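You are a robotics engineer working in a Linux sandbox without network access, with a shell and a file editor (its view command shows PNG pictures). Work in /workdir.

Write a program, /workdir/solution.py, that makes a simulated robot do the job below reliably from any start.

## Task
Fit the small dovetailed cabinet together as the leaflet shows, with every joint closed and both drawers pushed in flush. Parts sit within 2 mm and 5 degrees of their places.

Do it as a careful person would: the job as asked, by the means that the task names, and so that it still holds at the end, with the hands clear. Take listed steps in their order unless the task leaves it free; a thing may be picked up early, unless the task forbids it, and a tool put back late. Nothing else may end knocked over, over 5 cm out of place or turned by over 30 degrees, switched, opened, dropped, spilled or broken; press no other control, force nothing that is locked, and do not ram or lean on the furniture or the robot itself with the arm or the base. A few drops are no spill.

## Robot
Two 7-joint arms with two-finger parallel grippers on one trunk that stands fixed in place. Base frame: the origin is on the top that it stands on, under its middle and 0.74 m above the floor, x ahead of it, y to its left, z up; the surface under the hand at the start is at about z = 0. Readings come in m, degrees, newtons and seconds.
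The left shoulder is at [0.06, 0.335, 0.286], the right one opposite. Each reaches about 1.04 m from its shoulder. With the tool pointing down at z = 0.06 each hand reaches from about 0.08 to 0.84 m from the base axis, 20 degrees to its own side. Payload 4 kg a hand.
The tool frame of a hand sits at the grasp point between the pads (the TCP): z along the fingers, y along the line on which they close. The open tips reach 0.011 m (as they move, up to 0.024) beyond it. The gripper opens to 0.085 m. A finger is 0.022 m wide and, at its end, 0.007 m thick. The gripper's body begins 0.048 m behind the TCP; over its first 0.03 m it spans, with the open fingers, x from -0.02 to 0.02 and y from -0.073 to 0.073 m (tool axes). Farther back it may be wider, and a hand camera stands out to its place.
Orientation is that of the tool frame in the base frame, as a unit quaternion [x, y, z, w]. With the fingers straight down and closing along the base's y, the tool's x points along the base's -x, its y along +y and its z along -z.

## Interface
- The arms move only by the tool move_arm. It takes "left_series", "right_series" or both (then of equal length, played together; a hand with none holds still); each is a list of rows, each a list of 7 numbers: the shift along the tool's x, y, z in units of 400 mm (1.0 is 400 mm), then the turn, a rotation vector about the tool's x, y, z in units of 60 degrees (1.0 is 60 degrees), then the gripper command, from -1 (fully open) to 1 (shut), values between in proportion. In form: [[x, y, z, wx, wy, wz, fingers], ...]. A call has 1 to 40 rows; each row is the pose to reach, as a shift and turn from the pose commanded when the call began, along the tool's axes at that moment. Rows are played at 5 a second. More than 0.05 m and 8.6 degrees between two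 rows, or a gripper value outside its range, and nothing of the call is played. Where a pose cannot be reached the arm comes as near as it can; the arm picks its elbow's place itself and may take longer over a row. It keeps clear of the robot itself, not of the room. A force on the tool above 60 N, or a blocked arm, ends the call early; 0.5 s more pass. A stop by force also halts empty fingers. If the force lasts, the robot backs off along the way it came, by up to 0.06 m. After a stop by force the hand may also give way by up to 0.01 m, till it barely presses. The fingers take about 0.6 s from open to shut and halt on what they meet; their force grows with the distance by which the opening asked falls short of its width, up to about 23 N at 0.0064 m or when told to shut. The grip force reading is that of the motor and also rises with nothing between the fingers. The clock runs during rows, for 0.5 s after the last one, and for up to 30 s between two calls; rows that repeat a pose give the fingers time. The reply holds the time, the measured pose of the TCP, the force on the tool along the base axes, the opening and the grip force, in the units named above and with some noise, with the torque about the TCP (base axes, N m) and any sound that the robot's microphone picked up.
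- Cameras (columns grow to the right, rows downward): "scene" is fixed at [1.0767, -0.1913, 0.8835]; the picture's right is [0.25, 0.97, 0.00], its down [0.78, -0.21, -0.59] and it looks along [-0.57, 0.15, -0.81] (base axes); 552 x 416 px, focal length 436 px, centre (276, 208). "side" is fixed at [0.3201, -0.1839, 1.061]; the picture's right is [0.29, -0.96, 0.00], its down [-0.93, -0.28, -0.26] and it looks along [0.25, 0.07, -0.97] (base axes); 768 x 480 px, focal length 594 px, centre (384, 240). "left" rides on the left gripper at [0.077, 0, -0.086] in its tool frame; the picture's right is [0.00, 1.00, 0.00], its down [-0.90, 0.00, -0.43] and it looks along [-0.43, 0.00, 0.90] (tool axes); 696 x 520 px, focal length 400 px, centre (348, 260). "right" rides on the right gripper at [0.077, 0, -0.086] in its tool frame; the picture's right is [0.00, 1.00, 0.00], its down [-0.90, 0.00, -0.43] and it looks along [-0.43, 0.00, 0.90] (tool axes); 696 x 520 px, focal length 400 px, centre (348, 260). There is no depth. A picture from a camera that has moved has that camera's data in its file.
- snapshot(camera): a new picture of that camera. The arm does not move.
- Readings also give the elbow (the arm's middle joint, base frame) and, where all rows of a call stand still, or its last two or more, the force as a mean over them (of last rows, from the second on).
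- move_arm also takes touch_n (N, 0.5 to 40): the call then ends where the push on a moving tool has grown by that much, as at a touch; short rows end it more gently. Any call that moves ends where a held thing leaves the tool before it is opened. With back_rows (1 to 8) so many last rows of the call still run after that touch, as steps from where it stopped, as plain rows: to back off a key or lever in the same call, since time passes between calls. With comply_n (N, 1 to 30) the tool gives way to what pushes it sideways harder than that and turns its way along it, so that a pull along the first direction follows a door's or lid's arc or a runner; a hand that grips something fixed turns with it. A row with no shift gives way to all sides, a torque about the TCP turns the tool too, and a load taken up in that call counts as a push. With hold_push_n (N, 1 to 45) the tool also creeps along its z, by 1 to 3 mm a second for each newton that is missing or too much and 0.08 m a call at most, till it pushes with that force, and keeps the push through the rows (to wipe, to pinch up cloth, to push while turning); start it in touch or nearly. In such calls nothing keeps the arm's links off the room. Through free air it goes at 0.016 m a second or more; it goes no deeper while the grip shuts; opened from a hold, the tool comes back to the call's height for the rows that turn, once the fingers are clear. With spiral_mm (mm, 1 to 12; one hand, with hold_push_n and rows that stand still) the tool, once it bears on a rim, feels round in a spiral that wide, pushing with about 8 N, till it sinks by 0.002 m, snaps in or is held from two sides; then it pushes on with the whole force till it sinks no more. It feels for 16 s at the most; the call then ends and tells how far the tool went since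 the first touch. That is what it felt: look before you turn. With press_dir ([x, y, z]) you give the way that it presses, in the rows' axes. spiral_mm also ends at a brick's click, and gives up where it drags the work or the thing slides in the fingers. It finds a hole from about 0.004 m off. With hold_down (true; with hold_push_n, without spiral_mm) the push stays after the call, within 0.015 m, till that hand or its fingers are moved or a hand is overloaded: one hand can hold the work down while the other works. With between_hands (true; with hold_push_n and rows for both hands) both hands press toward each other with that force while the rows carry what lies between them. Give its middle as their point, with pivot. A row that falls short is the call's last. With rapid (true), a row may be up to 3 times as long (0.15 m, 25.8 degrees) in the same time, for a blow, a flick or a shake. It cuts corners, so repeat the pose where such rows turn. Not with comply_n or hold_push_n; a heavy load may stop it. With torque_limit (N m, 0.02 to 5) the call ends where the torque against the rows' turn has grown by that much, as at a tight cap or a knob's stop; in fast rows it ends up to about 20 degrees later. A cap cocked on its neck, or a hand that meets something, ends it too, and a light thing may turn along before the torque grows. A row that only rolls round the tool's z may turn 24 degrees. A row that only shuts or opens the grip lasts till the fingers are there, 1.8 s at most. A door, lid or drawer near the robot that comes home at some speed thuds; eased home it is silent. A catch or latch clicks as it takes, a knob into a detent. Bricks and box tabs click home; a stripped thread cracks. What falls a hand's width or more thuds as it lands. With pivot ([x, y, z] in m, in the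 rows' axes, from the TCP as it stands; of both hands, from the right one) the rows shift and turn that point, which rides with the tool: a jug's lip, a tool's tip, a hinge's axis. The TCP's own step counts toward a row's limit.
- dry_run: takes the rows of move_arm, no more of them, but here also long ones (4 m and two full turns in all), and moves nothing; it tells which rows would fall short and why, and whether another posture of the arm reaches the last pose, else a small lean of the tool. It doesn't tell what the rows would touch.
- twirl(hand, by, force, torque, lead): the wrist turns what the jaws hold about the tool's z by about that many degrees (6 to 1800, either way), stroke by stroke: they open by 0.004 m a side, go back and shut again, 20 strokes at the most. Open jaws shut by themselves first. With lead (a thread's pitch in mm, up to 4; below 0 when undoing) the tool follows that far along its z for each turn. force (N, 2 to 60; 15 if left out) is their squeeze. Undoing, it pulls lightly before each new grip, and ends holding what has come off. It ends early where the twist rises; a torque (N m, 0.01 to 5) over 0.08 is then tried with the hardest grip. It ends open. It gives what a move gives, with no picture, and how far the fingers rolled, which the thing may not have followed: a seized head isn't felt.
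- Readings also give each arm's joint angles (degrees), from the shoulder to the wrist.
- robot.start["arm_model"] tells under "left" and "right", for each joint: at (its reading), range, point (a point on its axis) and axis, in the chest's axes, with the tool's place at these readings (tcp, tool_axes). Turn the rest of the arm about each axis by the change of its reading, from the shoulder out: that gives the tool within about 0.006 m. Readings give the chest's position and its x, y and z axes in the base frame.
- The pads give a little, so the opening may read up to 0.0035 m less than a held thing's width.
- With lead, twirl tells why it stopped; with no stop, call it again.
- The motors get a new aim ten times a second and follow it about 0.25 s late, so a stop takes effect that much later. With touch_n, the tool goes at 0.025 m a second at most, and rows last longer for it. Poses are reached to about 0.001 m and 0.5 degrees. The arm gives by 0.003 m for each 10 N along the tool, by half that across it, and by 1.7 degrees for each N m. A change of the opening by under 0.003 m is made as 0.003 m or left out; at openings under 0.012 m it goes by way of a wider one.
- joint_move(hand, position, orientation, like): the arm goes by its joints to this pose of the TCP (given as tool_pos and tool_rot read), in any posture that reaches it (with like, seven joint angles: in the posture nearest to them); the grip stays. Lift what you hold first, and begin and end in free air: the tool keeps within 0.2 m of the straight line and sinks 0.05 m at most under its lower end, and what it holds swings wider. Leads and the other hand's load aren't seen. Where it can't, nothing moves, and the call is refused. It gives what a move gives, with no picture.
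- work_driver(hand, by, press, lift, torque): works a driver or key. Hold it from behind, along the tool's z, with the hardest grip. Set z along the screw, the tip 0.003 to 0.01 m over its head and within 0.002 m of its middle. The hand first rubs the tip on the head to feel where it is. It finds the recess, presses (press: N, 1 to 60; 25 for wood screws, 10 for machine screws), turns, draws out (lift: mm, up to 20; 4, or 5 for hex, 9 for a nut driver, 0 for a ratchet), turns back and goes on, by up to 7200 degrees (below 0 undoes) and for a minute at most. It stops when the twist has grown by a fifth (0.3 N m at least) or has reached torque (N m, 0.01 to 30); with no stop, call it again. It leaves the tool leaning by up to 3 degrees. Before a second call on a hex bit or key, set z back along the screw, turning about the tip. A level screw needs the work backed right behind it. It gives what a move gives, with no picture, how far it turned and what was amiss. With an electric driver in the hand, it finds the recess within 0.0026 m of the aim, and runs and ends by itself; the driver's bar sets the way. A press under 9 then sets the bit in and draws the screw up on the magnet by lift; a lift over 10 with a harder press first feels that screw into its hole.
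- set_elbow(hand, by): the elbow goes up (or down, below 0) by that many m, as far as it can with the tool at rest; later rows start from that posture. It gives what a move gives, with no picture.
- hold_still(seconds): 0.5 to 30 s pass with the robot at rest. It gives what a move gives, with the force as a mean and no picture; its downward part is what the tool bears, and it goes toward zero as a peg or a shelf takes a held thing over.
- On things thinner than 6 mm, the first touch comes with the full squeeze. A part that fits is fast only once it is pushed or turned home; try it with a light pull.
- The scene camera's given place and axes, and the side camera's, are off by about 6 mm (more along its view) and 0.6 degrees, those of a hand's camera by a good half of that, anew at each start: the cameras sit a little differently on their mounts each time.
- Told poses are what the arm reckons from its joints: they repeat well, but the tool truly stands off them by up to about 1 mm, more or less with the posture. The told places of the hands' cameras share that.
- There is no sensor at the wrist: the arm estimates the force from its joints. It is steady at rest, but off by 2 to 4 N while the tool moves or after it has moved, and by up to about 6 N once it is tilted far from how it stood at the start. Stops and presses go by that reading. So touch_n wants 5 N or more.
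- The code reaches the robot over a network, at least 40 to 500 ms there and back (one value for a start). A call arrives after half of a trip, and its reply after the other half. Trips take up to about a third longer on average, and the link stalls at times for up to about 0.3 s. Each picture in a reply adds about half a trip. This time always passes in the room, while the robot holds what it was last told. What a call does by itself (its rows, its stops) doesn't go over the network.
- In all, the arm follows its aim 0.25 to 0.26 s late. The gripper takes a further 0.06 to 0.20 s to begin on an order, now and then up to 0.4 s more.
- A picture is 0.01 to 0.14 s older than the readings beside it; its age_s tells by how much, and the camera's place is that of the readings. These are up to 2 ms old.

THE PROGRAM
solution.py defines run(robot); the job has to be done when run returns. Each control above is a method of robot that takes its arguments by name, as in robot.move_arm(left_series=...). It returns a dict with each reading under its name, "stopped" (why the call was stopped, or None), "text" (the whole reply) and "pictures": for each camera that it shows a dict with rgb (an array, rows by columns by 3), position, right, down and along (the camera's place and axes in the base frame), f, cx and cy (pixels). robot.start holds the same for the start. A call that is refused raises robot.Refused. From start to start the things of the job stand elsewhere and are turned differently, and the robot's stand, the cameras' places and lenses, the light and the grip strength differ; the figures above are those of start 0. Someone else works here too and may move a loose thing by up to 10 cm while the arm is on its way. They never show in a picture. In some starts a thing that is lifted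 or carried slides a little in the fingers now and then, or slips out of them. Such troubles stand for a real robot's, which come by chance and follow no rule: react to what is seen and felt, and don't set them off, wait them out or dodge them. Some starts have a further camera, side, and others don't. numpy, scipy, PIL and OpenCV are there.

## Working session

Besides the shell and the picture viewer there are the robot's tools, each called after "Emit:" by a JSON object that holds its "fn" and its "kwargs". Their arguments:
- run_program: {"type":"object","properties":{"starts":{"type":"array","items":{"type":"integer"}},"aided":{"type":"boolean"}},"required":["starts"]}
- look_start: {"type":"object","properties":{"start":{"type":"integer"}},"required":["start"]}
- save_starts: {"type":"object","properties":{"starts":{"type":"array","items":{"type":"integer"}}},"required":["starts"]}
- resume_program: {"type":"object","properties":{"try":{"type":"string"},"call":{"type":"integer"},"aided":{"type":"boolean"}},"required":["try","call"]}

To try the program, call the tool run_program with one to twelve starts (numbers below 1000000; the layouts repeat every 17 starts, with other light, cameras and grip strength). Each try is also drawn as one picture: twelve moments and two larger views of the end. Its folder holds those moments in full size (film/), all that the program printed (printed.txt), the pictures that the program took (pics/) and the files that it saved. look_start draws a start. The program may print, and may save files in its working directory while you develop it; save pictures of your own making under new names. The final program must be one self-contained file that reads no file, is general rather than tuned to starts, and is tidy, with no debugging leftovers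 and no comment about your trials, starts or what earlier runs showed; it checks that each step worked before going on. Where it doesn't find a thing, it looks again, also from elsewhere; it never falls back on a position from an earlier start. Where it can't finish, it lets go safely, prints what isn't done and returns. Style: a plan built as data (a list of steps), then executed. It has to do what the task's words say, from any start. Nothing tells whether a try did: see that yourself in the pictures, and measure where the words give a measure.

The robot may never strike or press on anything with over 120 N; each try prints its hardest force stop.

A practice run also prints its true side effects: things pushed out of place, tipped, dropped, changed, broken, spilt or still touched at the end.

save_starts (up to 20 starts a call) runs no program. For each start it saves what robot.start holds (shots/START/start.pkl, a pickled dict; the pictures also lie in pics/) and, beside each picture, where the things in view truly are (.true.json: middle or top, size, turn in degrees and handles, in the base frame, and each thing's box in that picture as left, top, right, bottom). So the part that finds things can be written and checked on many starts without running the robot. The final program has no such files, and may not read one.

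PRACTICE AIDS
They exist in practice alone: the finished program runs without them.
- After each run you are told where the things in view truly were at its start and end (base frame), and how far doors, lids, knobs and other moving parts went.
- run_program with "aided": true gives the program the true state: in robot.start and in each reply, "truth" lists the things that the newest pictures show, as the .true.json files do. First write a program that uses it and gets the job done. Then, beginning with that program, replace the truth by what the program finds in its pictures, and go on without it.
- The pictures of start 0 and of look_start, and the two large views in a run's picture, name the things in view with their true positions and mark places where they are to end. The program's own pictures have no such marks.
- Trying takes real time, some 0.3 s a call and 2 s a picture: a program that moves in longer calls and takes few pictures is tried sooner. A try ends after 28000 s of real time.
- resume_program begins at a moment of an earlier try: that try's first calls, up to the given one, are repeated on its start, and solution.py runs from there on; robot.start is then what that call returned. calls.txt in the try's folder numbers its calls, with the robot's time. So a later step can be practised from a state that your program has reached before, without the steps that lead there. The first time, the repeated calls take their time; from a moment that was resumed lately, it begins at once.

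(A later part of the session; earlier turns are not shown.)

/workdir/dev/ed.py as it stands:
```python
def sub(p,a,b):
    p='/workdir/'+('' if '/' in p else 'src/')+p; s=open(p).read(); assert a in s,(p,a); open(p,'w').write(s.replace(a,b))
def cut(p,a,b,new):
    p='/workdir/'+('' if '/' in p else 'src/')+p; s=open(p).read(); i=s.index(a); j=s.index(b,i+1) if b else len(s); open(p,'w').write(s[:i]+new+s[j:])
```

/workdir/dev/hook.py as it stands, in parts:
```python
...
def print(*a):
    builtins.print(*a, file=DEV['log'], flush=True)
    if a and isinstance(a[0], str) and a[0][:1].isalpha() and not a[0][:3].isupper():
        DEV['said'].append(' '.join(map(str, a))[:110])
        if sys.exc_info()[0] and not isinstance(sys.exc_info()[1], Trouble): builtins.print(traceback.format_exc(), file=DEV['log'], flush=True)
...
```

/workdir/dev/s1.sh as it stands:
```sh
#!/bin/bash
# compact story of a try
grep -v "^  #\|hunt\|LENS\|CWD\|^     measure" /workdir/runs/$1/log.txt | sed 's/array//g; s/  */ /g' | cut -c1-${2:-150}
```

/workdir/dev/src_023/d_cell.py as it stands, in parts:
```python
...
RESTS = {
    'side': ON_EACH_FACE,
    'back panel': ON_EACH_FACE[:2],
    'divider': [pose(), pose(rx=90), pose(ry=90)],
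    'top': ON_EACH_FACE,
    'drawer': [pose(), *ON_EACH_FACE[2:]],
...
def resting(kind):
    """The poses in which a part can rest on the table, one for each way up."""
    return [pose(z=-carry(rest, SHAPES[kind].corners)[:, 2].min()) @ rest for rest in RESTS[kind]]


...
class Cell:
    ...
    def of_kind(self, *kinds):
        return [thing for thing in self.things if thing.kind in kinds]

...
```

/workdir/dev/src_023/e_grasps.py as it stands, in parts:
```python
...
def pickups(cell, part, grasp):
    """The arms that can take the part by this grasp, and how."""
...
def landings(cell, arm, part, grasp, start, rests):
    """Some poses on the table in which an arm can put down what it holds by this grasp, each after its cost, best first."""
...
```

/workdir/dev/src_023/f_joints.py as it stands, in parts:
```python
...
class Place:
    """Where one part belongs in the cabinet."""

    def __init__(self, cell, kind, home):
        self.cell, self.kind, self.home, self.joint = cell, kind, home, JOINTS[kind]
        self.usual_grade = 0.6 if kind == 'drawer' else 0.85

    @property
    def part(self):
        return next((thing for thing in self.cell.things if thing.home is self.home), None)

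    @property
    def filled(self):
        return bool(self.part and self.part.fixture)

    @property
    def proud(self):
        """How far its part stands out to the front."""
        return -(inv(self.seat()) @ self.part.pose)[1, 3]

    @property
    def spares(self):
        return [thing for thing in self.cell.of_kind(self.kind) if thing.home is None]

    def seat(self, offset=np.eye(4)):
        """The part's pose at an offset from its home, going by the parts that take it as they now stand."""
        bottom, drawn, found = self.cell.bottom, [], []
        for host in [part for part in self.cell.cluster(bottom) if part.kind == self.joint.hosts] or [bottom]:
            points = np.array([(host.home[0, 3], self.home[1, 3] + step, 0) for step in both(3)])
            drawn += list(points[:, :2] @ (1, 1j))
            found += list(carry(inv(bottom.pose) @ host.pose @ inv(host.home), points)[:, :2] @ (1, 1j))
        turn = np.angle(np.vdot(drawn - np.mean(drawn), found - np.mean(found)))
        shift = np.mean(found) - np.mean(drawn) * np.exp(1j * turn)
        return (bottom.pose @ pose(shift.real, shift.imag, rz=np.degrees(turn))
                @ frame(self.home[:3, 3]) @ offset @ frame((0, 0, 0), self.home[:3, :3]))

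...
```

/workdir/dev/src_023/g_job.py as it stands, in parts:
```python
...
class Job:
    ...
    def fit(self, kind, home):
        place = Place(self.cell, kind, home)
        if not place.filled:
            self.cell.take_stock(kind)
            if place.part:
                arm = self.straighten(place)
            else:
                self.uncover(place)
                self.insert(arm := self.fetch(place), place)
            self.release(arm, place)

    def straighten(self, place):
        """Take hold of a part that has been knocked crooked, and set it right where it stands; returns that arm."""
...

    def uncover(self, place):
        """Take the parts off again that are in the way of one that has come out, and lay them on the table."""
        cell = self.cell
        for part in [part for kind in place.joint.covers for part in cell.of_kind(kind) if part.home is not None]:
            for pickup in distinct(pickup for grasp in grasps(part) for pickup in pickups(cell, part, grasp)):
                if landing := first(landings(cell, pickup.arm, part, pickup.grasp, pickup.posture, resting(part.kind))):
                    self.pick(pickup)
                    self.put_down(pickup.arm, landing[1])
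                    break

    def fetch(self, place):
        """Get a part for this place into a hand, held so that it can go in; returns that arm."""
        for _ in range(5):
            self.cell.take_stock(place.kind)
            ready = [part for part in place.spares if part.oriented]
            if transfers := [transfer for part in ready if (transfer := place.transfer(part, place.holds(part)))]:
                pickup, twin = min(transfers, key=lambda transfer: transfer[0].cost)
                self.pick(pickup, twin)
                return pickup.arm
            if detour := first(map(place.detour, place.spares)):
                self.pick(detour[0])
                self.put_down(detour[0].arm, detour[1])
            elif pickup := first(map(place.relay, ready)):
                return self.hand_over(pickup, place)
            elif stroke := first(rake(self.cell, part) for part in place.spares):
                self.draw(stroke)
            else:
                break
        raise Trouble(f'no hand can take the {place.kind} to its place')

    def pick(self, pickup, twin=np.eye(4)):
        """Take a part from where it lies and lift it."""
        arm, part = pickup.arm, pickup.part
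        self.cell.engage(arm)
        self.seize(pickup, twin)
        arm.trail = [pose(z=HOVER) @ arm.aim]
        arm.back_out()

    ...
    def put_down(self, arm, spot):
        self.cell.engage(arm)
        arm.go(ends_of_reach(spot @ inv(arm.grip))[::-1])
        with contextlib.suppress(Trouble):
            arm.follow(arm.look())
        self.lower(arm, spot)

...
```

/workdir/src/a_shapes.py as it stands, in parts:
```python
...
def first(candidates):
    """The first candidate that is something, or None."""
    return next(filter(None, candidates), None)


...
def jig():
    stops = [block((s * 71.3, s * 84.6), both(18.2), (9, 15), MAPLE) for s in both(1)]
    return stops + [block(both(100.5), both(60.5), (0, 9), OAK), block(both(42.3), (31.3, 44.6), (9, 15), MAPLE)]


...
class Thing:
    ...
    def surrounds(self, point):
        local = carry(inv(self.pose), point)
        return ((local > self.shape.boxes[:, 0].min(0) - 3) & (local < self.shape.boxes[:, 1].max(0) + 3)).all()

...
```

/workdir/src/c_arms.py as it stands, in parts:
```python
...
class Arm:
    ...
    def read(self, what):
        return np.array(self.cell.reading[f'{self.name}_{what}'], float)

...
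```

Emit:
{"fn": "run_program", "kwargs": {"starts": [500001,501002,502003,503004,504005,505006,506007,507008], "aided": true}}

```text
start 500001: the program ran to its end; ended at 1261 s after 502 calls; force stops 0; side effects: none; picture: runs/026_start500001/film.png
truly, at the start (base frame, m): cabinet top middle [0.118, -0.128, 0.005], turned -119.0 degrees; cabinet side middle [0.165, 0.255, 0.036], turned 90.0 degrees; small drawer middle [0.338, -0.22, 0.02], turned 99.0 degrees; cabinet side middle [0.165, 0.145, 0.036], turned -90.0 degrees; small drawer middle [0.184, -0.267, 0.02], turned -96.0 degrees; divider middle [0.165, 0.2, 0.029], turned -90.0 degrees; back panel middle [0.317, 0.2, 0.028], turned -90.0 degrees; cabinet handle middle [0.087, -0.095, 0.015], turned -113.0 degrees; leaflet middle [0.546, -0.076, 0.133], turned -98.0 degrees; cabinet bottom middle [0.245, -0.03, 0.014], turned -90.0 degrees
truly, at the end (base frame, m): cabinet top middle [0.245, -0.03, 0.064], turned -90.0 degrees; cabinet side middle [0.245, 0.036, 0.039], turned 90.0 degrees; small drawer middle [0.233, -0.062, 0.039], turned -90.0 degrees; cabinet side middle [0.245, -0.095, 0.039], turned -90.0 degrees; small drawer middle [0.233, 0.003, 0.039], turned -90.0 degrees; divider middle [0.24, -0.03, 0.039], turned -90.0 degrees; back panel middle [0.267, -0.03, 0.039], turned -90.0 degrees; cabinet handle middle [0.245, -0.029, 0.077], turned -90.0 degrees
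real 1888 cpu 298 ['Trouble: the side slipped out of the right hand.', 'Trouble: the fingers have no room at the top.', 'Trouble: the top slipped out of the left hand.', 'The cabinet is together.']

start 501002: the program ran to its end; ended at 623 s after 362 calls; force stops 0; side effects: none; picture: runs/026_start501002/film.png
truly, at the start (base frame, m): cabinet top middle [0.648, -0.142, 0.005], turned 14.0 degrees; cabinet side middle [0.295, -0.085, 0.036], turned 180.0 degrees; small drawer middle [0.826, -0.177, 0.02], turned 163.0 degrees; cabinet side middle [0.405, -0.085, 0.036], turned 0.0 degrees; small drawer middle [0.602, 0.135, 0.02], turned -156.0 degrees; divider middle [0.35, -0.085, 0.029], turned 0.0 degrees; back panel middle [0.35, 0.067, 0.028], turned 0.0 degrees; cabinet handle middle [0.582, -0.098, 0.015], turned -6.0 degrees; leaflet middle [0.625, 0.319, 0.133], turned 1.0 degrees; cabinet bottom middle [0.58, -0.005, 0.014], turned 0.0 degrees
truly, at the end (base frame, m): cabinet top middle [0.648, -0.142, 0.005], turned 14.0 degrees; cabinet side middle [0.515, -0.005, 0.039], turned 180.0 degrees; small drawer middle [0.826, -0.177, 0.02], turned 163.0 degrees; cabinet side middle [0.651, -0.005, 0.039], turned 0.0 degrees; small drawer middle [0.602, 0.135, 0.02], turned -156.0 degrees; divider middle [0.35, -0.085, 0.029], turned 0.0 degrees; back panel middle [0.613, -0.007, 0.068], turned 0.0 degrees; cabinet handle middle [0.582, -0.098, 0.015], turned -6.0 degrees
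real 952 cpu 170 ['Trouble: no hand can take the side to its place.', 'Trouble: no hand can take the side to its place.', 'Trouble: no hand can take the side to its place.', 'Trouble: no hand can take the side to its place.', 'Trouble: no hand can take the side to its place.', 'Not done: fit the right side; fit the left side; fit the back panel; fit the divider; look the open carcass ov']

start 502003: the program ran to its end; ended at 1024 s after 441 calls; force stops 0; side effects: none; picture: runs/026_start502003/film.png
truly, at the start (base frame, m): cabinet top middle [0.392, -0.115, 0.005], turned 85.0 degrees; cabinet side middle [0.215, 0.255, 0.036], turned 90.0 degrees; small drawer middle [0.305, -0.245, 0.02], turned 146.0 degrees; cabinet side middle [0.215, 0.145, 0.036], turned -90.0 degrees; small drawer middle [0.183, -0.261, 0.02], turned 114.0 degrees; divider middle [0.215, 0.2, 0.029], turned -90.0 degrees; back panel middle [0.367, 0.2, 0.028], turned -90.0 degrees; cabinet handle middle [0.163, -0.091, 0.015], turned 151.0 degrees; cabinet bottom middle [0.295, -0.03, 0.014], turned -90.0 degrees; leaflet middle [0.601, -0.054, 0.133], turned -91.0 degrees
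truly, at the end (base frame, m): cabinet top middle [0.295, -0.031, 0.064], turned -89.0 degrees; cabinet side middle [0.295, 0.035, 0.039], turned 90.0 degrees; small drawer middle [0.283, 0.002, 0.039], turned -90.0 degrees; cabinet side middle [0.296, -0.095, 0.039], turned -89.0 degrees; small drawer middle [0.283, -0.063, 0.039], turned -89.0 degrees; divider middle [0.29, -0.03, 0.039], turned -89.0 degrees; back panel middle [0.317, -0.03, 0.039], turned -89.0 degrees; cabinet handle middle [0.295, -0.031, 0.077], turned 90.0 degrees
real 1449 cpu 159 ['Trouble: the divider slipped out of the right hand.', 'Trouble: the drawer slipped out of the left hand.', 'The cabinet is together.']

start 503004: the program ran to its end; ended at 1039 s after 494 calls; force stops 0; side effects: none; picture: runs/026_start503004/film.png
truly, at the start (base frame, m): cabinet top middle [0.936, -0.066, 0.005], turned -99.0 degrees; cabinet side middle [0.295, -0.085, 0.036], turned 180.0 degrees; small drawer middle [0.551, 0.087, 0.02], turned 11.0 degrees; cabinet side middle [0.405, -0.085, 0.036], turned 0.0 degrees; small drawer middle [0.718, 0.022, 0.02], turned 77.0 degrees; divider middle [0.35, -0.085, 0.029], turned 0.0 degrees; back panel middle [0.35, 0.067, 0.028], turned 0.0 degrees; cabinet handle middle [0.451, -0.097, 0.015], turned -70.0 degrees; leaflet middle [0.691, 0.285, 0.133], turned -12.0 degrees; cabinet bottom middle [0.58, -0.005, 0.014], turned 0.0 degrees
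truly, at the end (base frame, m): cabinet top middle [0.581, -0.005, 0.064], turned 0.0 degrees; cabinet side middle [0.515, -0.005, 0.039], turned 180.0 degrees; small drawer middle [0.612, -0.018, 0.039], turned 0.0 degrees; cabinet side middle [0.646, -0.005, 0.039], turned 0.0 degrees; small drawer middle [0.549, -0.018, 0.039], turned 0.0 degrees; divider middle [0.581, -0.011, 0.039], turned 0.0 degrees; back panel middle [0.58, 0.016, 0.039], turned 0.0 degrees; cabinet handle middle [0.58, -0.005, 0.077], turned 180.0 degrees
real 1553 cpu 275 ['Trouble: the side slipped out of the right hand.', 'Trouble: the top slipped out of the left hand.', 'Trouble: the drawer slipped out of the right hand.', 'Trouble: the drawer slipped out of the right hand.', 'Trouble: the drawer slipped out of the right hand.', 'The cabinet is together.']

start 504005: the program ran to its end; ended at 857 s after 401 calls; force stops 0; side effects: none; picture: runs/026_start504005/film.png
truly, at the start (base frame, m): cabinet top middle [0.352, -0.079, 0.005], turned -160.0 degrees; cabinet side middle [0.215, 0.355, 0.036], turned 90.0 degrees; small drawer middle [0.085, -0.183, 0.02], turned -138.0 degrees; cabinet side middle [0.215, 0.245, 0.036], turned -90.0 degrees; small drawer middle [0.201, -0.214, 0.02], turned -178.0 degrees; divider middle [0.215, 0.3, 0.029], turned -90.0 degrees; back panel middle [0.367, 0.3, 0.028], turned -90.0 degrees; cabinet handle middle [0.177, 0.019, 0.015], turned -22.0 degrees; leaflet middle [0.581, 0.094, 0.133], turned -88.0 degrees; cabinet bottom middle [0.295, 0.07, 0.014], turned -90.0 degrees
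truly, at the end (base frame, m): cabinet top middle [0.295, 0.07, 0.064], turned -91.0 degrees; cabinet side middle [0.296, 0.135, 0.039], turned 89.0 degrees; small drawer middle [0.283, 0.037, 0.039], turned -90.0 degrees; cabinet side middle [0.295, 0.005, 0.039], turned -90.0 degrees; small drawer middle [0.283, 0.103, 0.039], turned -91.0 degrees; divider middle [0.29, 0.07, 0.039], turned -91.0 degrees; back panel middle [0.317, 0.07, 0.039], turned -91.0 degrees; cabinet handle middle [0.295, 0.07, 0.077], turned -91.0 degrees
real 1274 cpu 138 ['Trouble: the side slipped out of the right hand.', 'Trouble: the top slipped out of the left hand.', 'The cabinet is together.']

start 505006: the program ran to its end; ended at 696 s after 359 calls; force stops 0; side effects: none; picture: runs/026_start505006/film.png
truly, at the start (base frame, m): cabinet top middle [0.158, -0.051, 0.005], turned -112.0 degrees; cabinet side middle [0.215, 0.305, 0.036], turned 90.0 degrees; small drawer middle [0.431, 0.109, 0.02], turned 135.0 degrees; cabinet side middle [0.215, 0.195, 0.036], turned -90.0 degrees; small drawer middle [0.378, -0.168, 0.02], turned 71.0 degrees; divider middle [0.215, 0.25, 0.029], turned -90.0 degrees; back panel middle [0.367, 0.25, 0.028], turned -90.0 degrees; cabinet handle middle [0.221, 0.381, 0.015], turned 81.0 degrees; leaflet middle [0.623, -0.098, 0.133], turned -90.0 degrees; cabinet bottom middle [0.295, 0.02, 0.014], turned -90.0 degrees
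truly, at the end (base frame, m): cabinet top middle [0.158, -0.051, 0.005], turned -112.0 degrees; cabinet side middle [0.294, 0.088, 0.039], turned 90.0 degrees; small drawer middle [0.431, 0.109, 0.02], turned 135.0 degrees; cabinet side middle [0.295, -0.045, 0.039], turned -90.0 degrees; small drawer middle [0.378, -0.168, 0.02], turned 71.0 degrees; divider middle [0.215, 0.25, 0.029], turned -90.0 degrees; back panel middle [0.314, 0.026, 0.058], turned -93.0 degrees; cabinet handle middle [0.221, 0.381, 0.015], turned 81.0 degrees
real 949 cpu 153 ['Trouble: no hand can take the side to its place.', 'Trouble: no hand can take the side to its place.', 'Trouble: no hand can take the side to its place.', 'Trouble: no hand can take the side to its place.', 'Trouble: no hand can take the side to its place.', 'Not done: fit the left side; fit the back panel; fit the divider; look the open carcass over; fit the top; fit']

start 506007: the program ran to its end; ended at 799 s after 398 calls; force stops 0; side effects: none; picture: runs/026_start506007/film.png
truly, at the start (base frame, m): cabinet top middle [0.387, -0.19, 0.005], turned 30.0 degrees; cabinet side middle [0.215, 0.255, 0.036], turned 90.0 degrees; small drawer middle [0.171, -0.126, 0.02], turned -110.0 degrees; cabinet side middle [0.215, 0.145, 0.036], turned -90.0 degrees; small drawer middle [0.457, -0.307, 0.02], turned -17.0 degrees; divider middle [0.215, 0.2, 0.029], turned -90.0 degrees; back panel middle [0.367, 0.2, 0.028], turned -90.0 degrees; cabinet handle middle [0.276, 0.333, 0.015], turned -65.0 degrees; cabinet bottom middle [0.295, -0.03, 0.014], turned -90.0 degrees; leaflet middle [0.607, -0.152, 0.133], turned -90.0 degrees
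truly, at the end (base frame, m): cabinet top middle [0.295, -0.03, 0.064], turned -90.0 degrees; cabinet side middle [0.295, 0.035, 0.039], turned 90.0 degrees; small drawer middle [0.283, -0.062, 0.039], turned -90.0 degrees; cabinet side middle [0.296, -0.095, 0.039], turned -90.0 degrees; small drawer middle [0.283, 0.002, 0.039], turned -89.0 degrees; divider middle [0.29, -0.03, 0.039], turned -89.0 degrees; back panel middle [0.317, -0.03, 0.039], turned -89.0 degrees; cabinet handle middle [0.295, -0.03, 0.077], turned -90.0 degrees
real 1241 cpu 165 ['Trouble: the divider slipped out of the right hand.', 'Trouble: the drawer slipped out of the right hand.', 'The cabinet is together.']

start 507008: the program ran to its end; ended at 1041 s after 487 calls; force stops 0; side effects: none; picture: runs/026_start507008/film.png
truly, at the start (base frame, m): cabinet top middle [0.632, 0.143, 0.005], turned 161.0 degrees; cabinet side middle [0.245, -0.035, 0.036], turned 180.0 degrees; small drawer middle [0.639, -0.089, 0.02], turned 141.0 degrees; cabinet side middle [0.355, -0.035, 0.036], turned 0.0 degrees; small drawer middle [0.809, -0.163, 0.02], turned 99.0 degrees; divider middle [0.3, -0.035, 0.029], turned 0.0 degrees; back panel middle [0.3, 0.117, 0.028], turned 0.0 degrees; cabinet handle middle [0.198, 0.071, 0.015], turned -100.0 degrees; leaflet middle [0.58, 0.358, 0.133], turned 3.0 degrees; cabinet bottom middle [0.53, 0.045, 0.014], turned 0.0 degrees
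truly, at the end (base frame, m): cabinet top middle [0.53, 0.045, 0.064], turned 0.0 degrees; cabinet side middle [0.465, 0.045, 0.039], turned 180.0 degrees; small drawer middle [0.562, 0.034, 0.039], turned 0.0 degrees; cabinet side middle [0.595, 0.046, 0.039], turned 0.0 degrees; small drawer middle [0.498, 0.033, 0.039], turned 0.0 degrees; divider middle [0.53, 0.04, 0.039], turned 0.0 degrees; back panel middle [0.531, 0.067, 0.039], turned 0.0 degrees; cabinet handle middle [0.53, 0.046, 0.077], turned 0.0 degrees
real 1639 cpu 213 ['Trouble: the side slipped out of the right hand.', 'Trouble: the drawer slipped out of the right hand.', 'The cabinet is together.']
```

```bash
cd /workdir; for s in 501002 505006; do echo "== $s"; dev/s1.sh 026_start$s 140 | awk '/INJECT/{f=1} f' | head -32; done; python - <<'E'
import cv2,glob
ims=[]
for s in (501002,505006):
    f=sorted(glob.glob(f'/workdir/runs/026_start{s}/pics/*.png'),key=lambda f:int(f.split('/')[-1].split('_')[0]))
    ims.append(cv2.hconcat([cv2.imread(x) for x in f[-2:]]))
cv2.imwrite('/workdir/pics/v.png',cv2.vconcat(ims))
E
```

```text
== 501002
INJECT back panel [ 23.93 -23.63 31.46]
Trouble: the back panel slipped out of the right hand.
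===== recover 
REFOUND back panel [612.93 -6.67 68.75 0.08 -31.08 0.07] True
INSPECT [('jig', ([13.5, 16.7])), ('bottom', ([16.2, 18.8])), ('side', ([ 6.1, 14.8])), ('side', ([27.5, 30.3]))] 0.5327304389202915
SEATED side [ 5.33 -0.12 0.47 -0.05 11.45 -0.36] [13.2 14.4]
SEATED side [ 5.23 -0.09 0.66 -0.09 11.63 -0.14] [35.9 39.6]
SEATED side [ 0.17 -0.04 0.47 0.05 0.03 -0.14] [28. 30.9]
===== fit ('side',)
Trouble: no hand can set the side straight.
===== recover 
INSPECT [('jig', ([13.4, 16.7])), ('bottom', ([15.8, 18.9])), ('side', ([27.8, 30.8]))] 0.5007494134991872
SEATED side [ 0.2 0.07 0.36 0.1 0.02 -0.14] [27.8 30.8]
===== fit ('side',)
Trouble: no hand can take the side to its place.
===== recover 
INSPECT [('jig', ([13.3, 16.5])), ('bottom', ([16. , 18.9])), ('side', ([28.1, 30.9]))] 0.47155321359778574
SEATED side [ 0.21 0.09 0.3 0.07 0.04 -0.12] [28. 30.9]
===== fit ('side',)
Trouble: no hand can take the side to its place.
===== recover 
INSPECT [('jig', ([13.7, 16.7])), ('bottom', ([16.2, 18.9])), ('side', ([28.3, 30.9]))] 0.4844115133934003
SEATED side [ 0.2 0. 0.44 0.07 0.03 -0.15] [28.3 30.9]
===== fit ('side',)
Trouble: no hand can take the side to its place.
===== recover 
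INSPECT [('jig', ([13.7, 16.7])), ('bottom', ([15.9, 18.9])), ('side', ([28.1, 30.8]))] 0.525142453302675
SEATED side [ 0.21 0.07 0.35 0.11 0.02 -0.09] [28.1 30.8]
===== fit ('side',)
Trouble: no hand can take the side to its place.
===== recover 
INSPECT [('jig', ([13.5, 16.7])), ('bottom', ([15.8, 18.9])), ('side', ([28.3, 30.8]))] 0.48106626484736037
== 505006
INJECT back panel [-5.19 12.45 49.42]
Trouble: the back panel slipped out of the right hand.
===== recover 
REFOUND back panel [314.43 27.22 59.67 15.08 15.38 -91.37] True
INSPECT [('jig', ([12. , 15.6])), ('bottom', ([13.3, 16.3])), ('side', ([20.2, 22.3])), ('side', ([10.4, 25.8]))] 0.49877567371789094
SEATED side [ 2.51 0.08 0.55 0.08 -0.09 0.19] [20.2 22.4]
SEATED side [ 0.43 -0.04 0.47 0.14 0.03 -0.21] [43.2 48.6]
SEATED side [-2.47 -0.05 0.73 -0.02 -5.12 -0.04] [24.4 27.4]
SEATED side [-1.88 -0.09 0.74 0.22 -5.12 0.19] [41.7 46.5]
===== fit ('side',)
Trouble: no hand can set the side straight.
===== recover 
INSPECT [('jig', ([12. , 15.6])), ('bottom', ([15.4, 19.1])), ('side', ([20. , 22.3]))] 0.5689495080144863
SEATED side [ 0.3 -0.31 0.63 0.03 -0.13 -0.24] [20. 22.3]
===== fit ('side',)
Trouble: no hand can take the side to its place.
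===== recover 
INSPECT [('jig', ([12.1, 15.6])), ('bottom', ([15.3, 19.2])), ('side', ([20.1, 22.3]))] 0.6330001456517553
SEATED side [ 0.46 -0.21 0.48 0.04 -0.1 -0.23] [20. 22.2]
===== fit ('side',)
Trouble: no hand can take the side to its place.
===== recover 
INSPECT [('jig', ([12.6, 15.6])), ('bottom', ([14.9, 18.9])), ('side', ([20.3, 22.5]))] 0.5832924272250769
SEATED side [ 0.44 -0.27 0.48 0.08 -0.08 -0.2 ] [20.2 22.5]
===== fit ('side',)
Trouble: no hand can take the side to its place.
===== recover 
INSPECT [('jig', ([12.1, 15.6])), ('bottom', ([14.9, 19. ])), ('side', ([20.1, 22.5]))] 0.6128382031780146
SEATED side [ 0.51 -0.31 0.5 -0.03 -0.09 -0.34] [20. 22.5]
===== fit ('side',)
Trouble: no hand can take the side to its place.
===== recover 
```

View /workdir/pics/v.png

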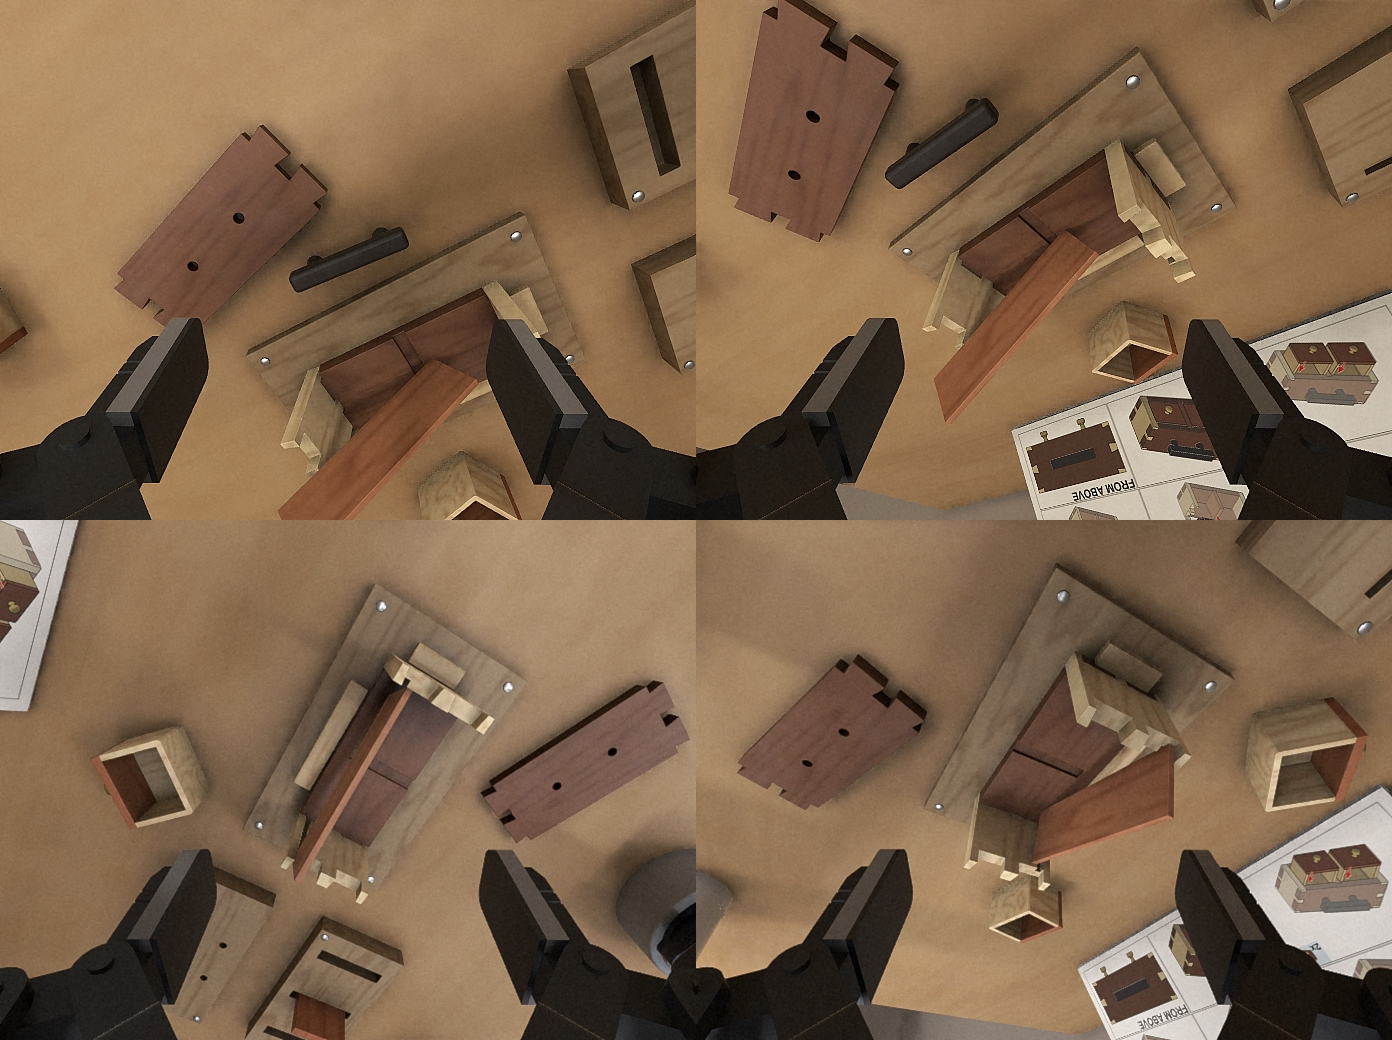

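```bash
cd /workdir; python - <<'E'
exec(open('dev/ed.py').read())
sub('g_job.py','''            if place.part:
                arm = self.straighten(place)
            else:
                self.uncover(place)
                self.insert''','''            for part in place.hindrances:
                self.lay_aside(part)
            if place.part:
                arm = self.straighten(place)
            else:
                self.insert''')
cut('g_job.py','    def uncover(','    def fetch(','''    def lay_aside(self, part):
        """Take a part off the cabinet and lay it on the table, if a hand can."""
        cell = self.cell
        for pickup in distinct(pickup for grasp in grasps(part) for pickup in pickups(cell, part, grasp)):
            if landing := first(landings(cell, pickup.arm, part, pickup.grasp, pickup.posture, resting(part.kind))):
                self.pick(pickup)
                self.put_down(pickup.arm, landing[1])
                return

''')
sub('f_joints.py','''    def seat(self, offset''','''    @property
    def hindrances(self):
        """What has to be taken away first: other parts that have fallen on the jig, and fitted ones that bar an empty joint."""
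        cell = self.cell
        fallen = [part for part in cell.of_kind(*RESTS) if part.home is None and cell.jig.surrounds(part.centre * (1, 1, 0))]
        covers = [part for kind in self.joint.covers for part in cell.of_kind(kind) if part.home is not None]
        return fallen if self.part else [part for part in fallen if part.kind != self.kind] + covers

    def seat(self, offset''')
E
./build.sh; python -c "
for s in (501002,505006,501009,505010,500012,502014,503015,500016): print(s,s%17,s//1000%4)"
```

```text
501002 12 1
505006 4 1
501009 2 1
505010 8 1
500012 8 0
502014 4 2
503015 2 3
500016 12 0
```

Emit:
{"fn": "run_program", "kwargs": {"starts": [501002,505006,501009,505010,500012,502014,503015,500016], "aided": true}}

```text
start 501002: the program ran to its end; ended at 1590 s after 789 calls; force stops 0; side effects: none; picture: runs/027_start501002/film.png
truly, at the start (base frame, m): cabinet top middle [0.648, -0.142, 0.005], turned 14.0 degrees; cabinet side middle [0.295, -0.085, 0.036], turned 180.0 degrees; small drawer middle [0.826, -0.177, 0.02], turned 163.0 degrees; cabinet side middle [0.405, -0.085, 0.036], turned 0.0 degrees; small drawer middle [0.602, 0.135, 0.02], turned -156.0 degrees; divider middle [0.35, -0.085, 0.029], turned 0.0 degrees; back panel middle [0.35, 0.067, 0.028], turned 0.0 degrees; cabinet handle middle [0.582, -0.098, 0.015], turned -6.0 degrees; leaflet middle [0.625, 0.319, 0.133], turned 1.0 degrees; cabinet bottom middle [0.58, -0.005, 0.014], turned 0.0 degrees
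truly, at the end (base frame, m): cabinet top middle [0.58, -0.005, 0.064], turned 0.0 degrees; cabinet side middle [0.515, -0.005, 0.039], turned -180.0 degrees; small drawer middle [0.547, -0.017, 0.039], turned 0.0 degrees; cabinet side middle [0.645, -0.004, 0.039], turned 1.0 degrees; small drawer middle [0.612, -0.017, 0.039], turned 0.0 degrees; divider middle [0.58, -0.01, 0.039], turned 0.0 degrees; back panel middle [0.58, 0.017, 0.039], turned 0.0 degrees; cabinet handle middle [0.58, -0.005, 0.077], turned 0.0 degrees
real 2791 cpu 402 ['Trouble: the back panel slipped out of the right hand.', 'Trouble: the back panel slipped out of the right hand.', 'Trouble: the back panel slipped out of the right hand.', 'Trouble: the handle slipped out of the right hand.', 'Trouble: the handle is not to be seen.', 'The cabinet is together.']

start 505006: the program ran to its end; ended at 821 s after 462 calls; force stops 0; side effects: none; picture: runs/027_start505006/film.png
truly, at the start (base frame, m): cabinet top middle [0.158, -0.051, 0.005], turned -112.0 degrees; cabinet side middle [0.215, 0.305, 0.036], turned 90.0 degrees; small drawer middle [0.431, 0.109, 0.02], turned 135.0 degrees; cabinet side middle [0.215, 0.195, 0.036], turned -90.0 degrees; small drawer middle [0.378, -0.168, 0.02], turned 71.0 degrees; divider middle [0.215, 0.25, 0.029], turned -90.0 degrees; back panel middle [0.367, 0.25, 0.028], turned -90.0 degrees; cabinet handle middle [0.221, 0.381, 0.015], turned 81.0 degrees; leaflet middle [0.623, -0.098, 0.133], turned -90.0 degrees; cabinet bottom middle [0.295, 0.02, 0.014], turned -90.0 degrees
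truly, at the end (base frame, m): cabinet top middle [0.158, -0.051, 0.005], turned -112.0 degrees; cabinet side middle [0.295, 0.085, 0.039], turned 90.0 degrees; small drawer middle [0.431, 0.109, 0.02], turned 135.0 degrees; cabinet side middle [0.295, -0.045, 0.039], turned -90.0 degrees; small drawer middle [0.378, -0.168, 0.02], turned 71.0 degrees; divider middle [0.215, 0.25, 0.029], turned -90.0 degrees; back panel middle [0.381, 0.032, 0.002], turned -91.0 degrees; cabinet handle middle [0.221, 0.381, 0.015], turned 81.0 degrees
real 1239 cpu 180 ['Trouble: no hand can take the back panel to its place.', 'Trouble: no hand can take the back panel to its place.', 'Trouble: no hand can take the back panel to its place.', 'Trouble: no hand can take the back panel to its place.', 'Trouble: no hand can take the back panel to its place.', 'Not done: fit the back panel; fit the divider; look the open carcass over; fit the top; fit the handle; set th']

start 501009: the program ran to its end; ended at 1686 s after 859 calls; force stops 0; side effects: none; picture: runs/027_start501009/film.png
truly, at the start (base frame, m): cabinet top middle [0.387, -0.19, 0.005], turned 30.0 degrees; cabinet side middle [0.215, 0.255, 0.036], turned 90.0 degrees; small drawer middle [0.171, -0.126, 0.02], turned -110.0 degrees; cabinet side middle [0.215, 0.145, 0.036], turned -90.0 degrees; small drawer middle [0.457, -0.307, 0.02], turned -17.0 degrees; divider middle [0.215, 0.2, 0.029], turned -90.0 degrees; back panel middle [0.367, 0.2, 0.028], turned -90.0 degrees; cabinet handle middle [0.276, 0.333, 0.015], turned -65.0 degrees; leaflet middle [0.607, -0.152, 0.133], turned -90.0 degrees; cabinet bottom middle [0.295, -0.03, 0.014], turned -90.0 degrees
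truly, at the end (base frame, m): cabinet top middle [0.296, -0.03, 0.064], turned -90.0 degrees; cabinet side middle [0.296, 0.035, 0.039], turned 90.0 degrees; small drawer middle [0.284, 0.002, 0.039], turned -90.0 degrees; cabinet side middle [0.296, -0.095, 0.039], turned -90.0 degrees; small drawer middle [0.283, -0.062, 0.039], turned -90.0 degrees; divider middle [0.29, -0.03, 0.039], turned -90.0 degrees; back panel middle [0.317, -0.029, 0.039], turned 90.0 degrees; cabinet handle middle [0.296, -0.03, 0.077], turned -90.0 degrees
real 2484 cpu 227 ['Trouble: the back panel is not to be made out in the hand.', 'Trouble: the back panel is not to be made out in the hand.', 'Trouble: the top is not where it was seen.', 'Trouble: the handle slipped out of the right hand.', 'Trouble: the handle is not where it was seen.', 'The cabinet is together.']

start 505010: the program ran to its end; ended at 1603 s after 694 calls; force stops 0; side effects: none; picture: runs/027_start505010/film.png
truly, at the start (base frame, m): cabinet top middle [0.936, -0.066, 0.005], turned -99.0 degrees; cabinet side middle [0.295, -0.085, 0.036], turned 180.0 degrees; small drawer middle [0.551, 0.087, 0.02], turned 11.0 degrees; cabinet side middle [0.405, -0.085, 0.036], turned 0.0 degrees; small drawer middle [0.718, 0.022, 0.02], turned 77.0 degrees; divider middle [0.35, -0.085, 0.029], turned 0.0 degrees; back panel middle [0.35, 0.067, 0.028], turned 0.0 degrees; cabinet handle middle [0.451, -0.097, 0.015], turned -70.0 degrees; cabinet bottom middle [0.58, -0.005, 0.014], turned 0.0 degrees; leaflet middle [0.691, 0.285, 0.133], turned -12.0 degrees
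truly, at the end (base frame, m): cabinet top middle [0.58, -0.005, 0.064], turned 0.0 degrees; cabinet side middle [0.515, -0.006, 0.039], turned -180.0 degrees; small drawer middle [0.612, -0.017, 0.039], turned 0.0 degrees; cabinet side middle [0.645, -0.005, 0.039], turned 0.0 degrees; small drawer middle [0.548, -0.018, 0.039], turned 0.0 degrees; divider middle [0.58, -0.01, 0.039], turned 0.0 degrees; back panel middle [0.58, 0.017, 0.039], turned 1.0 degrees; cabinet handle middle [0.58, -0.005, 0.077], turned 1.0 degrees
real 2977 cpu 430 ['Trouble: the top is not where it was seen.', 'Trouble: the fingers have no room at the handle.', 'Trouble: the fingers have no room at the handle.', 'Trouble: the fingers have no room at the handle.', 'Trouble: the handle slipped out of the left hand.', 'The cabinet is together.']

start 500012: the program ran to its end; ended at 1141 s after 503 calls; force stops 0; side effects: none; picture: runs/027_start500012/film.png
truly, at the start (base frame, m): cabinet top middle [0.936, -0.066, 0.005], turned -99.0 degrees; cabinet side middle [0.295, -0.085, 0.036], turned 180.0 degrees; small drawer middle [0.551, 0.087, 0.02], turned 11.0 degrees; cabinet side middle [0.405, -0.085, 0.036], turned 0.0 degrees; small drawer middle [0.718, 0.022, 0.02], turned 77.0 degrees; divider middle [0.35, -0.085, 0.029], turned 0.0 degrees; back panel middle [0.35, 0.067, 0.028], turned 0.0 degrees; cabinet handle middle [0.451, -0.097, 0.015], turned -70.0 degrees; leaflet middle [0.691, 0.285, 0.133], turned -12.0 degrees; cabinet bottom middle [0.58, -0.005, 0.014], turned 0.0 degrees
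truly, at the end (base frame, m): cabinet top middle [0.58, -0.005, 0.064], turned -1.0 degrees; cabinet side middle [0.515, -0.004, 0.039], turned 179.0 degrees; small drawer middle [0.548, -0.017, 0.039], turned -1.0 degrees; cabinet side middle [0.646, -0.006, 0.039], turned -1.0 degrees; small drawer middle [0.612, -0.018, 0.039], turned -1.0 degrees; divider middle [0.58, -0.011, 0.039], turned -1.0 degrees; back panel middle [0.58, 0.016, 0.039], turned -1.0 degrees; cabinet handle middle [0.581, -0.005, 0.077], turned -1.0 degrees
real 1897 cpu 351 ['Trouble: the side slipped out of the right hand.', 'Trouble: the top slipped out of the left hand.', 'Trouble: the top is not to be seen.', 'The cabinet is together.']

start 502014: the program ran to its end; ended at 842 s after 430 calls; force stops 0; side effects: none; picture: runs/027_start502014/film.png
truly, at the start (base frame, m): cabinet top middle [0.158, -0.051, 0.005], turned -112.0 degrees; cabinet side middle [0.215, 0.305, 0.036], turned 90.0 degrees; small drawer middle [0.431, 0.109, 0.02], turned 135.0 degrees; cabinet side middle [0.215, 0.195, 0.036], turned -90.0 degrees; small drawer middle [0.378, -0.169, 0.02], turned 71.0 degrees; divider middle [0.215, 0.25, 0.029], turned -90.0 degrees; back panel middle [0.367, 0.25, 0.028], turned -90.0 degrees; cabinet handle middle [0.221, 0.381, 0.015], turned 81.0 degrees; leaflet middle [0.623, -0.098, 0.133], turned -90.0 degrees; cabinet bottom middle [0.295, 0.02, 0.014], turned -90.0 degrees
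truly, at the end (base frame, m): cabinet top middle [0.295, 0.02, 0.064], turned -90.0 degrees; cabinet side middle [0.295, 0.085, 0.039], turned 90.0 degrees; small drawer middle [0.282, -0.013, 0.039], turned -90.0 degrees; cabinet side middle [0.295, -0.045, 0.039], turned -90.0 degrees; small drawer middle [0.282, 0.052, 0.039], turned -89.0 degrees; divider middle [0.29, 0.02, 0.039], turned 90.0 degrees; back panel middle [0.317, 0.02, 0.039], turned -90.0 degrees; cabinet handle middle [0.295, 0.02, 0.077], turned 90.0 degrees
real 1400 cpu 175 ['Trouble: the divider slipped out of the right hand.', 'Trouble: the fingers have no room at the divider.', 'Trouble: the drawer slipped out of the left hand.', 'The cabinet is together.']

start 503015: the program ran to its end; ended at 782 s after 377 calls; force stops 0; side effects: none; picture: runs/027_start503015/film.png
truly, at the start (base frame, m): cabinet top middle [0.387, -0.19, 0.005], turned 30.0 degrees; cabinet side middle [0.215, 0.255, 0.036], turned 90.0 degrees; small drawer middle [0.171, -0.126, 0.02], turned -110.0 degrees; cabinet side middle [0.215, 0.145, 0.036], turned -90.0 degrees; small drawer middle [0.457, -0.307, 0.02], turned -17.0 degrees; divider middle [0.215, 0.2, 0.029], turned -90.0 degrees; back panel middle [0.367, 0.2, 0.028], turned -90.0 degrees; cabinet handle middle [0.276, 0.333, 0.015], turned -65.0 degrees; leaflet middle [0.607, -0.152, 0.133], turned -90.0 degrees; cabinet bottom middle [0.295, -0.03, 0.014], turned -90.0 degrees
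truly, at the end (base frame, m): cabinet top middle [0.295, -0.03, 0.064], turned -90.0 degrees; cabinet side middle [0.295, 0.036, 0.039], turned 90.0 degrees; small drawer middle [0.283, 0.003, 0.039], turned -90.0 degrees; cabinet side middle [0.296, -0.095, 0.039], turned -89.0 degrees; small drawer middle [0.283, -0.061, 0.039], turned -89.0 degrees; divider middle [0.29, -0.03, 0.039], turned -89.0 degrees; back panel middle [0.317, -0.029, 0.039], turned -90.0 degrees; cabinet handle middle [0.295, -0.03, 0.077], turned -89.0 degrees
real 1317 cpu 157 ['Trouble: the side slipped out of the right hand.', 'Trouble: the drawer slipped out of the left hand.', 'The cabinet is together.']

start 500016: the program ran to its end; ended at 1609 s after 799 calls; force stops 0; side effects: none; picture: runs/027_start500016/film.png
truly, at the start (base frame, m): cabinet top middle [0.648, -0.142, 0.005], turned 14.0 degrees; cabinet side middle [0.295, -0.085, 0.036], turned 180.0 degrees; small drawer middle [0.826, -0.177, 0.02], turned 163.0 degrees; cabinet side middle [0.405, -0.085, 0.036], turned 0.0 degrees; small drawer middle [0.602, 0.135, 0.02], turned -156.0 degrees; divider middle [0.35, -0.085, 0.029], turned 0.0 degrees; back panel middle [0.35, 0.067, 0.028], turned 0.0 degrees; cabinet handle middle [0.582, -0.098, 0.015], turned -6.0 degrees; leaflet middle [0.625, 0.319, 0.133], turned 1.0 degrees; cabinet bottom middle [0.58, -0.005, 0.014], turned 0.0 degrees
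truly, at the end (base frame, m): cabinet top middle [0.581, -0.005, 0.064], turned 1.0 degrees; cabinet side middle [0.515, -0.005, 0.039], turned -180.0 degrees; small drawer middle [0.548, -0.016, 0.039], turned 1.0 degrees; cabinet side middle [0.646, -0.004, 0.039], turned 0.0 degrees; small drawer middle [0.612, -0.015, 0.039], turned 1.0 degrees; divider middle [0.581, -0.01, 0.039], turned 1.0 degrees; back panel middle [0.58, 0.017, 0.039], turned 1.0 degrees; cabinet handle middle [0.581, -0.005, 0.077], turned 1.0 degrees
real 3068 cpu 468 ['Trouble: the side slipped out of the right hand.', 'Trouble: the top slipped out of the right hand.', 'Trouble: the drawer is not held so that it can go in.', 'The cabinet is together.']
```

```bash
cd /workdir; cat > dev/s2.sh <<'E'
#!/bin/bash
# very compact story
grep -v "^  #\|hunt\|LENS\|CWD\|^     \|SEATED\|INSPECT\|WITNESS\|ORIENT\|PUSHED\|FOUND \[\|recover" /workdir/runs/$1/log.txt | sed 's/array//g; s/  */ /g' | cut -c1-${2:-110}
E
chmod +x dev/s2.sh; for s in 505006 501009; do echo "== $s"; dev/s2.sh 027_start$s | awk '/INJECT/{f=1} f' | uniq | head -${N:-42}; done
```

```text
== 505006
INJECT back panel [-5.19 12.45 49.42]
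Trouble: the back panel slipped out of the right hand.
REFOUND back panel [313.93 26.42 61.3 14.8 16.73 -90.14] True
===== fit ('back panel',)
PICK back panel right cost 37 w 4 open 24 lean 20 grip [-11. -0. 43.] at [314. 26. 61.] 
Trouble: the back panel does not go in.
===== fit ('back panel',)
PICK back panel right cost 43 w 4 open 24 lean 20 grip [11. -0. 43.] at [314. 27. 61.] 
Trouble: the back panel is not to be made out in the hand.
PUTDOWN right [ 420. -360. 19.85 -0. -0. -150. ]
REFOUND back panel [380.73 32.38 2.55 68.83 -70.19 -70.28] False
===== fit ('back panel',)
Trouble: no hand can take the back panel to its place.
===== fit ('back panel',)
Trouble: no hand can take the back panel to its place.
===== fit ('back panel',)
Trouble: no hand can take the back panel to its place.
===== fit ('back panel',)
Trouble: no hand can take the back panel to its place.
===== fit ('back panel',)
Trouble: no hand can take the back panel to its place.
===== withdraw 
Not done: fit the back panel; fit the divider; look the open carcass over; fit the top; fit the handle; set th
== 501009
INJECT back panel [-30.59 -20.09 45.61]
Trouble: the back panel slipped out of the right hand.
Trouble: the back panel is not to be seen.
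REFOUND back panel [284.87 -35.06 60.11 -15.84 16.33 88.1 ] True
===== fit ('back panel',)
PICK back panel right cost 36 w 4 open 24 lean 20 grip [11. -0. 43.] at [285. -35. 60.] 
Trouble: the back panel is not to be made out in the hand.
PUTDOWN right [540. 180. 19.85 0. 0. 0. ]
===== fit ('back panel',)
PICK back panel left cost 40 w 4 open 24 lean 20 grip [-11. 0. 43.] at [285. -36. 61.] 
Trouble: the back panel is not to be made out in the hand.
PUTDOWN left [540. 180. 19.85 -0. -0. -90. ]
===== fit ('back panel',)
PICK back panel left cost 46 w 4 open 24 lean 20 grip [11. -0. 43.] at [285. -35. 60.] 
Trouble: the back panel is not to be made out in the hand.
PUTDOWN left [540. 180. 19.85 0. 0. -60. ]
===== fit ('back panel',)
PICK back panel right cost 43 w 4 open 24 lean 20 grip [-11. 0. 43.] at [287. -35. 62.] 
Trouble: the back panel is not to be made out in the hand.
PUTDOWN right [540. 300. 19.85 -0. -0. -90. ]
===== fit ('back panel',)
PICK back panel right cost 36 w 4 open 24 lean 20 grip [-9. -0. 50.] at [287. -35. 62.] 
Trouble: the back panel is not to be made out in the hand.
PUTDOWN right [540. 180. 19.85 0. 0. 0. ]
===== fit ('back panel',)
PICK back panel right cost 46 w 4 open 24 lean 20 grip [32. -0. 35.] at [287. -35. 62.] 
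===== fit ('divider',)
PICK divider right cost 27 w 8 open 28 lean 0 grip [ 0. -0. 25.] at [215. 200. 29.] 
===== inspect 
===== fit ('top',)
Trouble: the top is not where it was seen.
REFOUND top [ 321.9 -239.48 6.24 0.36 -0.13 29.66] False
===== fit ('top',)
PICK top right cost 58 w 60 open 80 lean 10 grip [ 1. 0. 17.] at [ 322. -239. 6.] 
===== fit ('handle',)
PICK handle right cost 53 w 72 open 85 lean 0 grip [-0. -0. 16.] at [276. 333. 15.] 
INJECT handle [ 8.82 -12.94 39.35]
Trouble: the handle slipped out of the right hand.
REFOUND handle [297.8 -42.13 85.92 8.6 3.36 103.6 ] True
===== fit ('handle',)
PICK handle right cost 47 w 72 open 85 lean 11 grip [ 1. -0. 18.] at [298. -42. 86.] 
Trouble: the handle is not where it was seen.
```

```bash
cd /workdir; for s in 501009 505006; do awk '/INJECT/{f=1} f' runs/027_start$s/log.txt | awk '/PICK/{f=1} f' | head -22 | cut -c1-135; echo; done
```

```text
PICK back panel right cost 36 w 4 open 24 lean 20 grip [11. -0. 43.] at [285. -35.  60.] 
  #143 r move_  [250.6  29.4 154.1] F [-2.4 -0.4  0.9] w 24.1 t 282   
  #144 r joint  [285.3  -9.3 166.1] q [61. 33. -1. 93. 10. 73. 22.] dq 1 w 24.1 t 284   
  #145 r look 36 
     measure back panel [284.75 -34.97  60.11 -16.18  16.39  88.05] grade 0.78
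  #146 r move_ {'touch_n': 9} [284.5 -19.  137.7] F [-2.1 -2.2 -0.2] w 24.1 t 286   
  #147 r move_ {'touch_n': 9} [284.4 -30.8 104.5] F [-2.1 -1.7  0.4] w 24.1 t 289   
  #148 r look 37 
     measure back panel [285.21 -34.39  59.65 -16.96  16.38  88.14] grade 0.83
  #149 r move_  [284.5 -30.7 105. ] F [-2.  -1.9  0.4] w 0.0 t 291   
  #150 r move_  [284.7 -30.6 169.8] F [-2.3 -2.9  0.3] w 0.0 t 294   
  #151 r joint  [297.2 -23.  151.3] q [ 55.  28.  -1. 102.   6.  60. -59.] dq 0 w 0.0 t 299   
  #152 r joint  [316.8 -17.1 141. ] q [  53.   25.    3.  108.   -1.   48. -140.] dq 3 w 0.0 t 304   
  #153 l move_  [561.1 329.  754.4] F [ 6.  -1.6  1.9] w 85.3 t 305   
  #154 l joint  [403.7  95.  228.7] q [ 14.  25.  -0.  97. -29.  71. -57.] dq 0 w 85.3 t 308   
  #155 l move_  [404.2  95.3 228.9] F [ 0.3  1.9 -0.4] w 85.3 t 309   
  #156 l look 38 
  #157 r move_  [316.7 -17.1 140.9] F [-2.5 -1.6  0.8] w 0.0 t 311   
WITNESS True
  #158 r look 39 
  #159 l look 40 
     hunt 0.23 [ 0.66 -7.7  -0.25]

PICK back panel right cost 37 w 4 open 24 lean 20 grip [-11.  -0.  43.] at [314.  26.  61.] 
  #101 r move_  [250.8  80.  154.6] F [0.1 1.2 2.4] w 23.7 t 177   
  #102 r joint  [315.9  -0.1 166.5] q [ 60.  18.  24. 120. -40.  39.  83.] dq 4 w 23.7 t 180   
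  #103 r look 26 
     measure back panel [314.48  25.62  61.77  14.84  16.83 -90.06] grade 0.86
  #104 r move_ {'touch_n': 9} [316.5   8.7 138.7] F [-0.4  1.2  0.6] w 23.7 t 183   
  #105 r move_ {'touch_n': 9} [315.7  21.5 106.1] F [-1.1  2.1  1.4] w 23.7 t 185   
  #106 r look 27 
     measure back panel [314.06  26.03  61.05  14.72  17.33 -89.94] grade 0.85
  #107 r move_  [315.7  21.5 106. ] F [-1.   2.1  1.3] w 0.0 t 187   
  #108 r move_  [315.6  21.2 171.2] F [0.1 2.4 0. ] w 0.0 t 189   
  #109 r joint  [311.7  52.2 146.6] q [ 53.  29.  -3. 101.  -1.  48.  35.] dq 1 w 0.0 t 192   
  #110 r joint  [317.   32.  141.5] q [ 53.  29.  -2. 101.   1.  50.  34.] dq 2 w 0.0 t 193   
  #111 l move_  [561.9 328.4 753.7] F [2.2 0.4 2.9] w 85.3 t 194   
  #112 l joint  [443.2 401.  758.4] q [ -9. -24.  -3.  80.  11.  50. 168.] dq 3 w 85.3 t 202   CPU 5
  #113 l joint  [280.7 298.9 160.5] q [ -9.  23. -71. 140.  52.  65. 114.] dq 0 w 85.3 t 206   
  #114 l joint  [173.4  73.1 228.9] q [ 23.  -8. -66. 134.  31.  43.  89.] dq 1 w 85.3 t 208   
  #115 l move_  [173.6  73.3 228.6] F [1.1 0.3 2.6] w 85.3 t 209   
LENS 2 [-2.01  2.55 -0.18 -0.15 -0.09  0.03]
  #116 l look 28 
  #117 r move_  [316.9  32.2 141.5] F [0.6 4.1 0.3] w 0.0 t 210   
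WITNESS True
```

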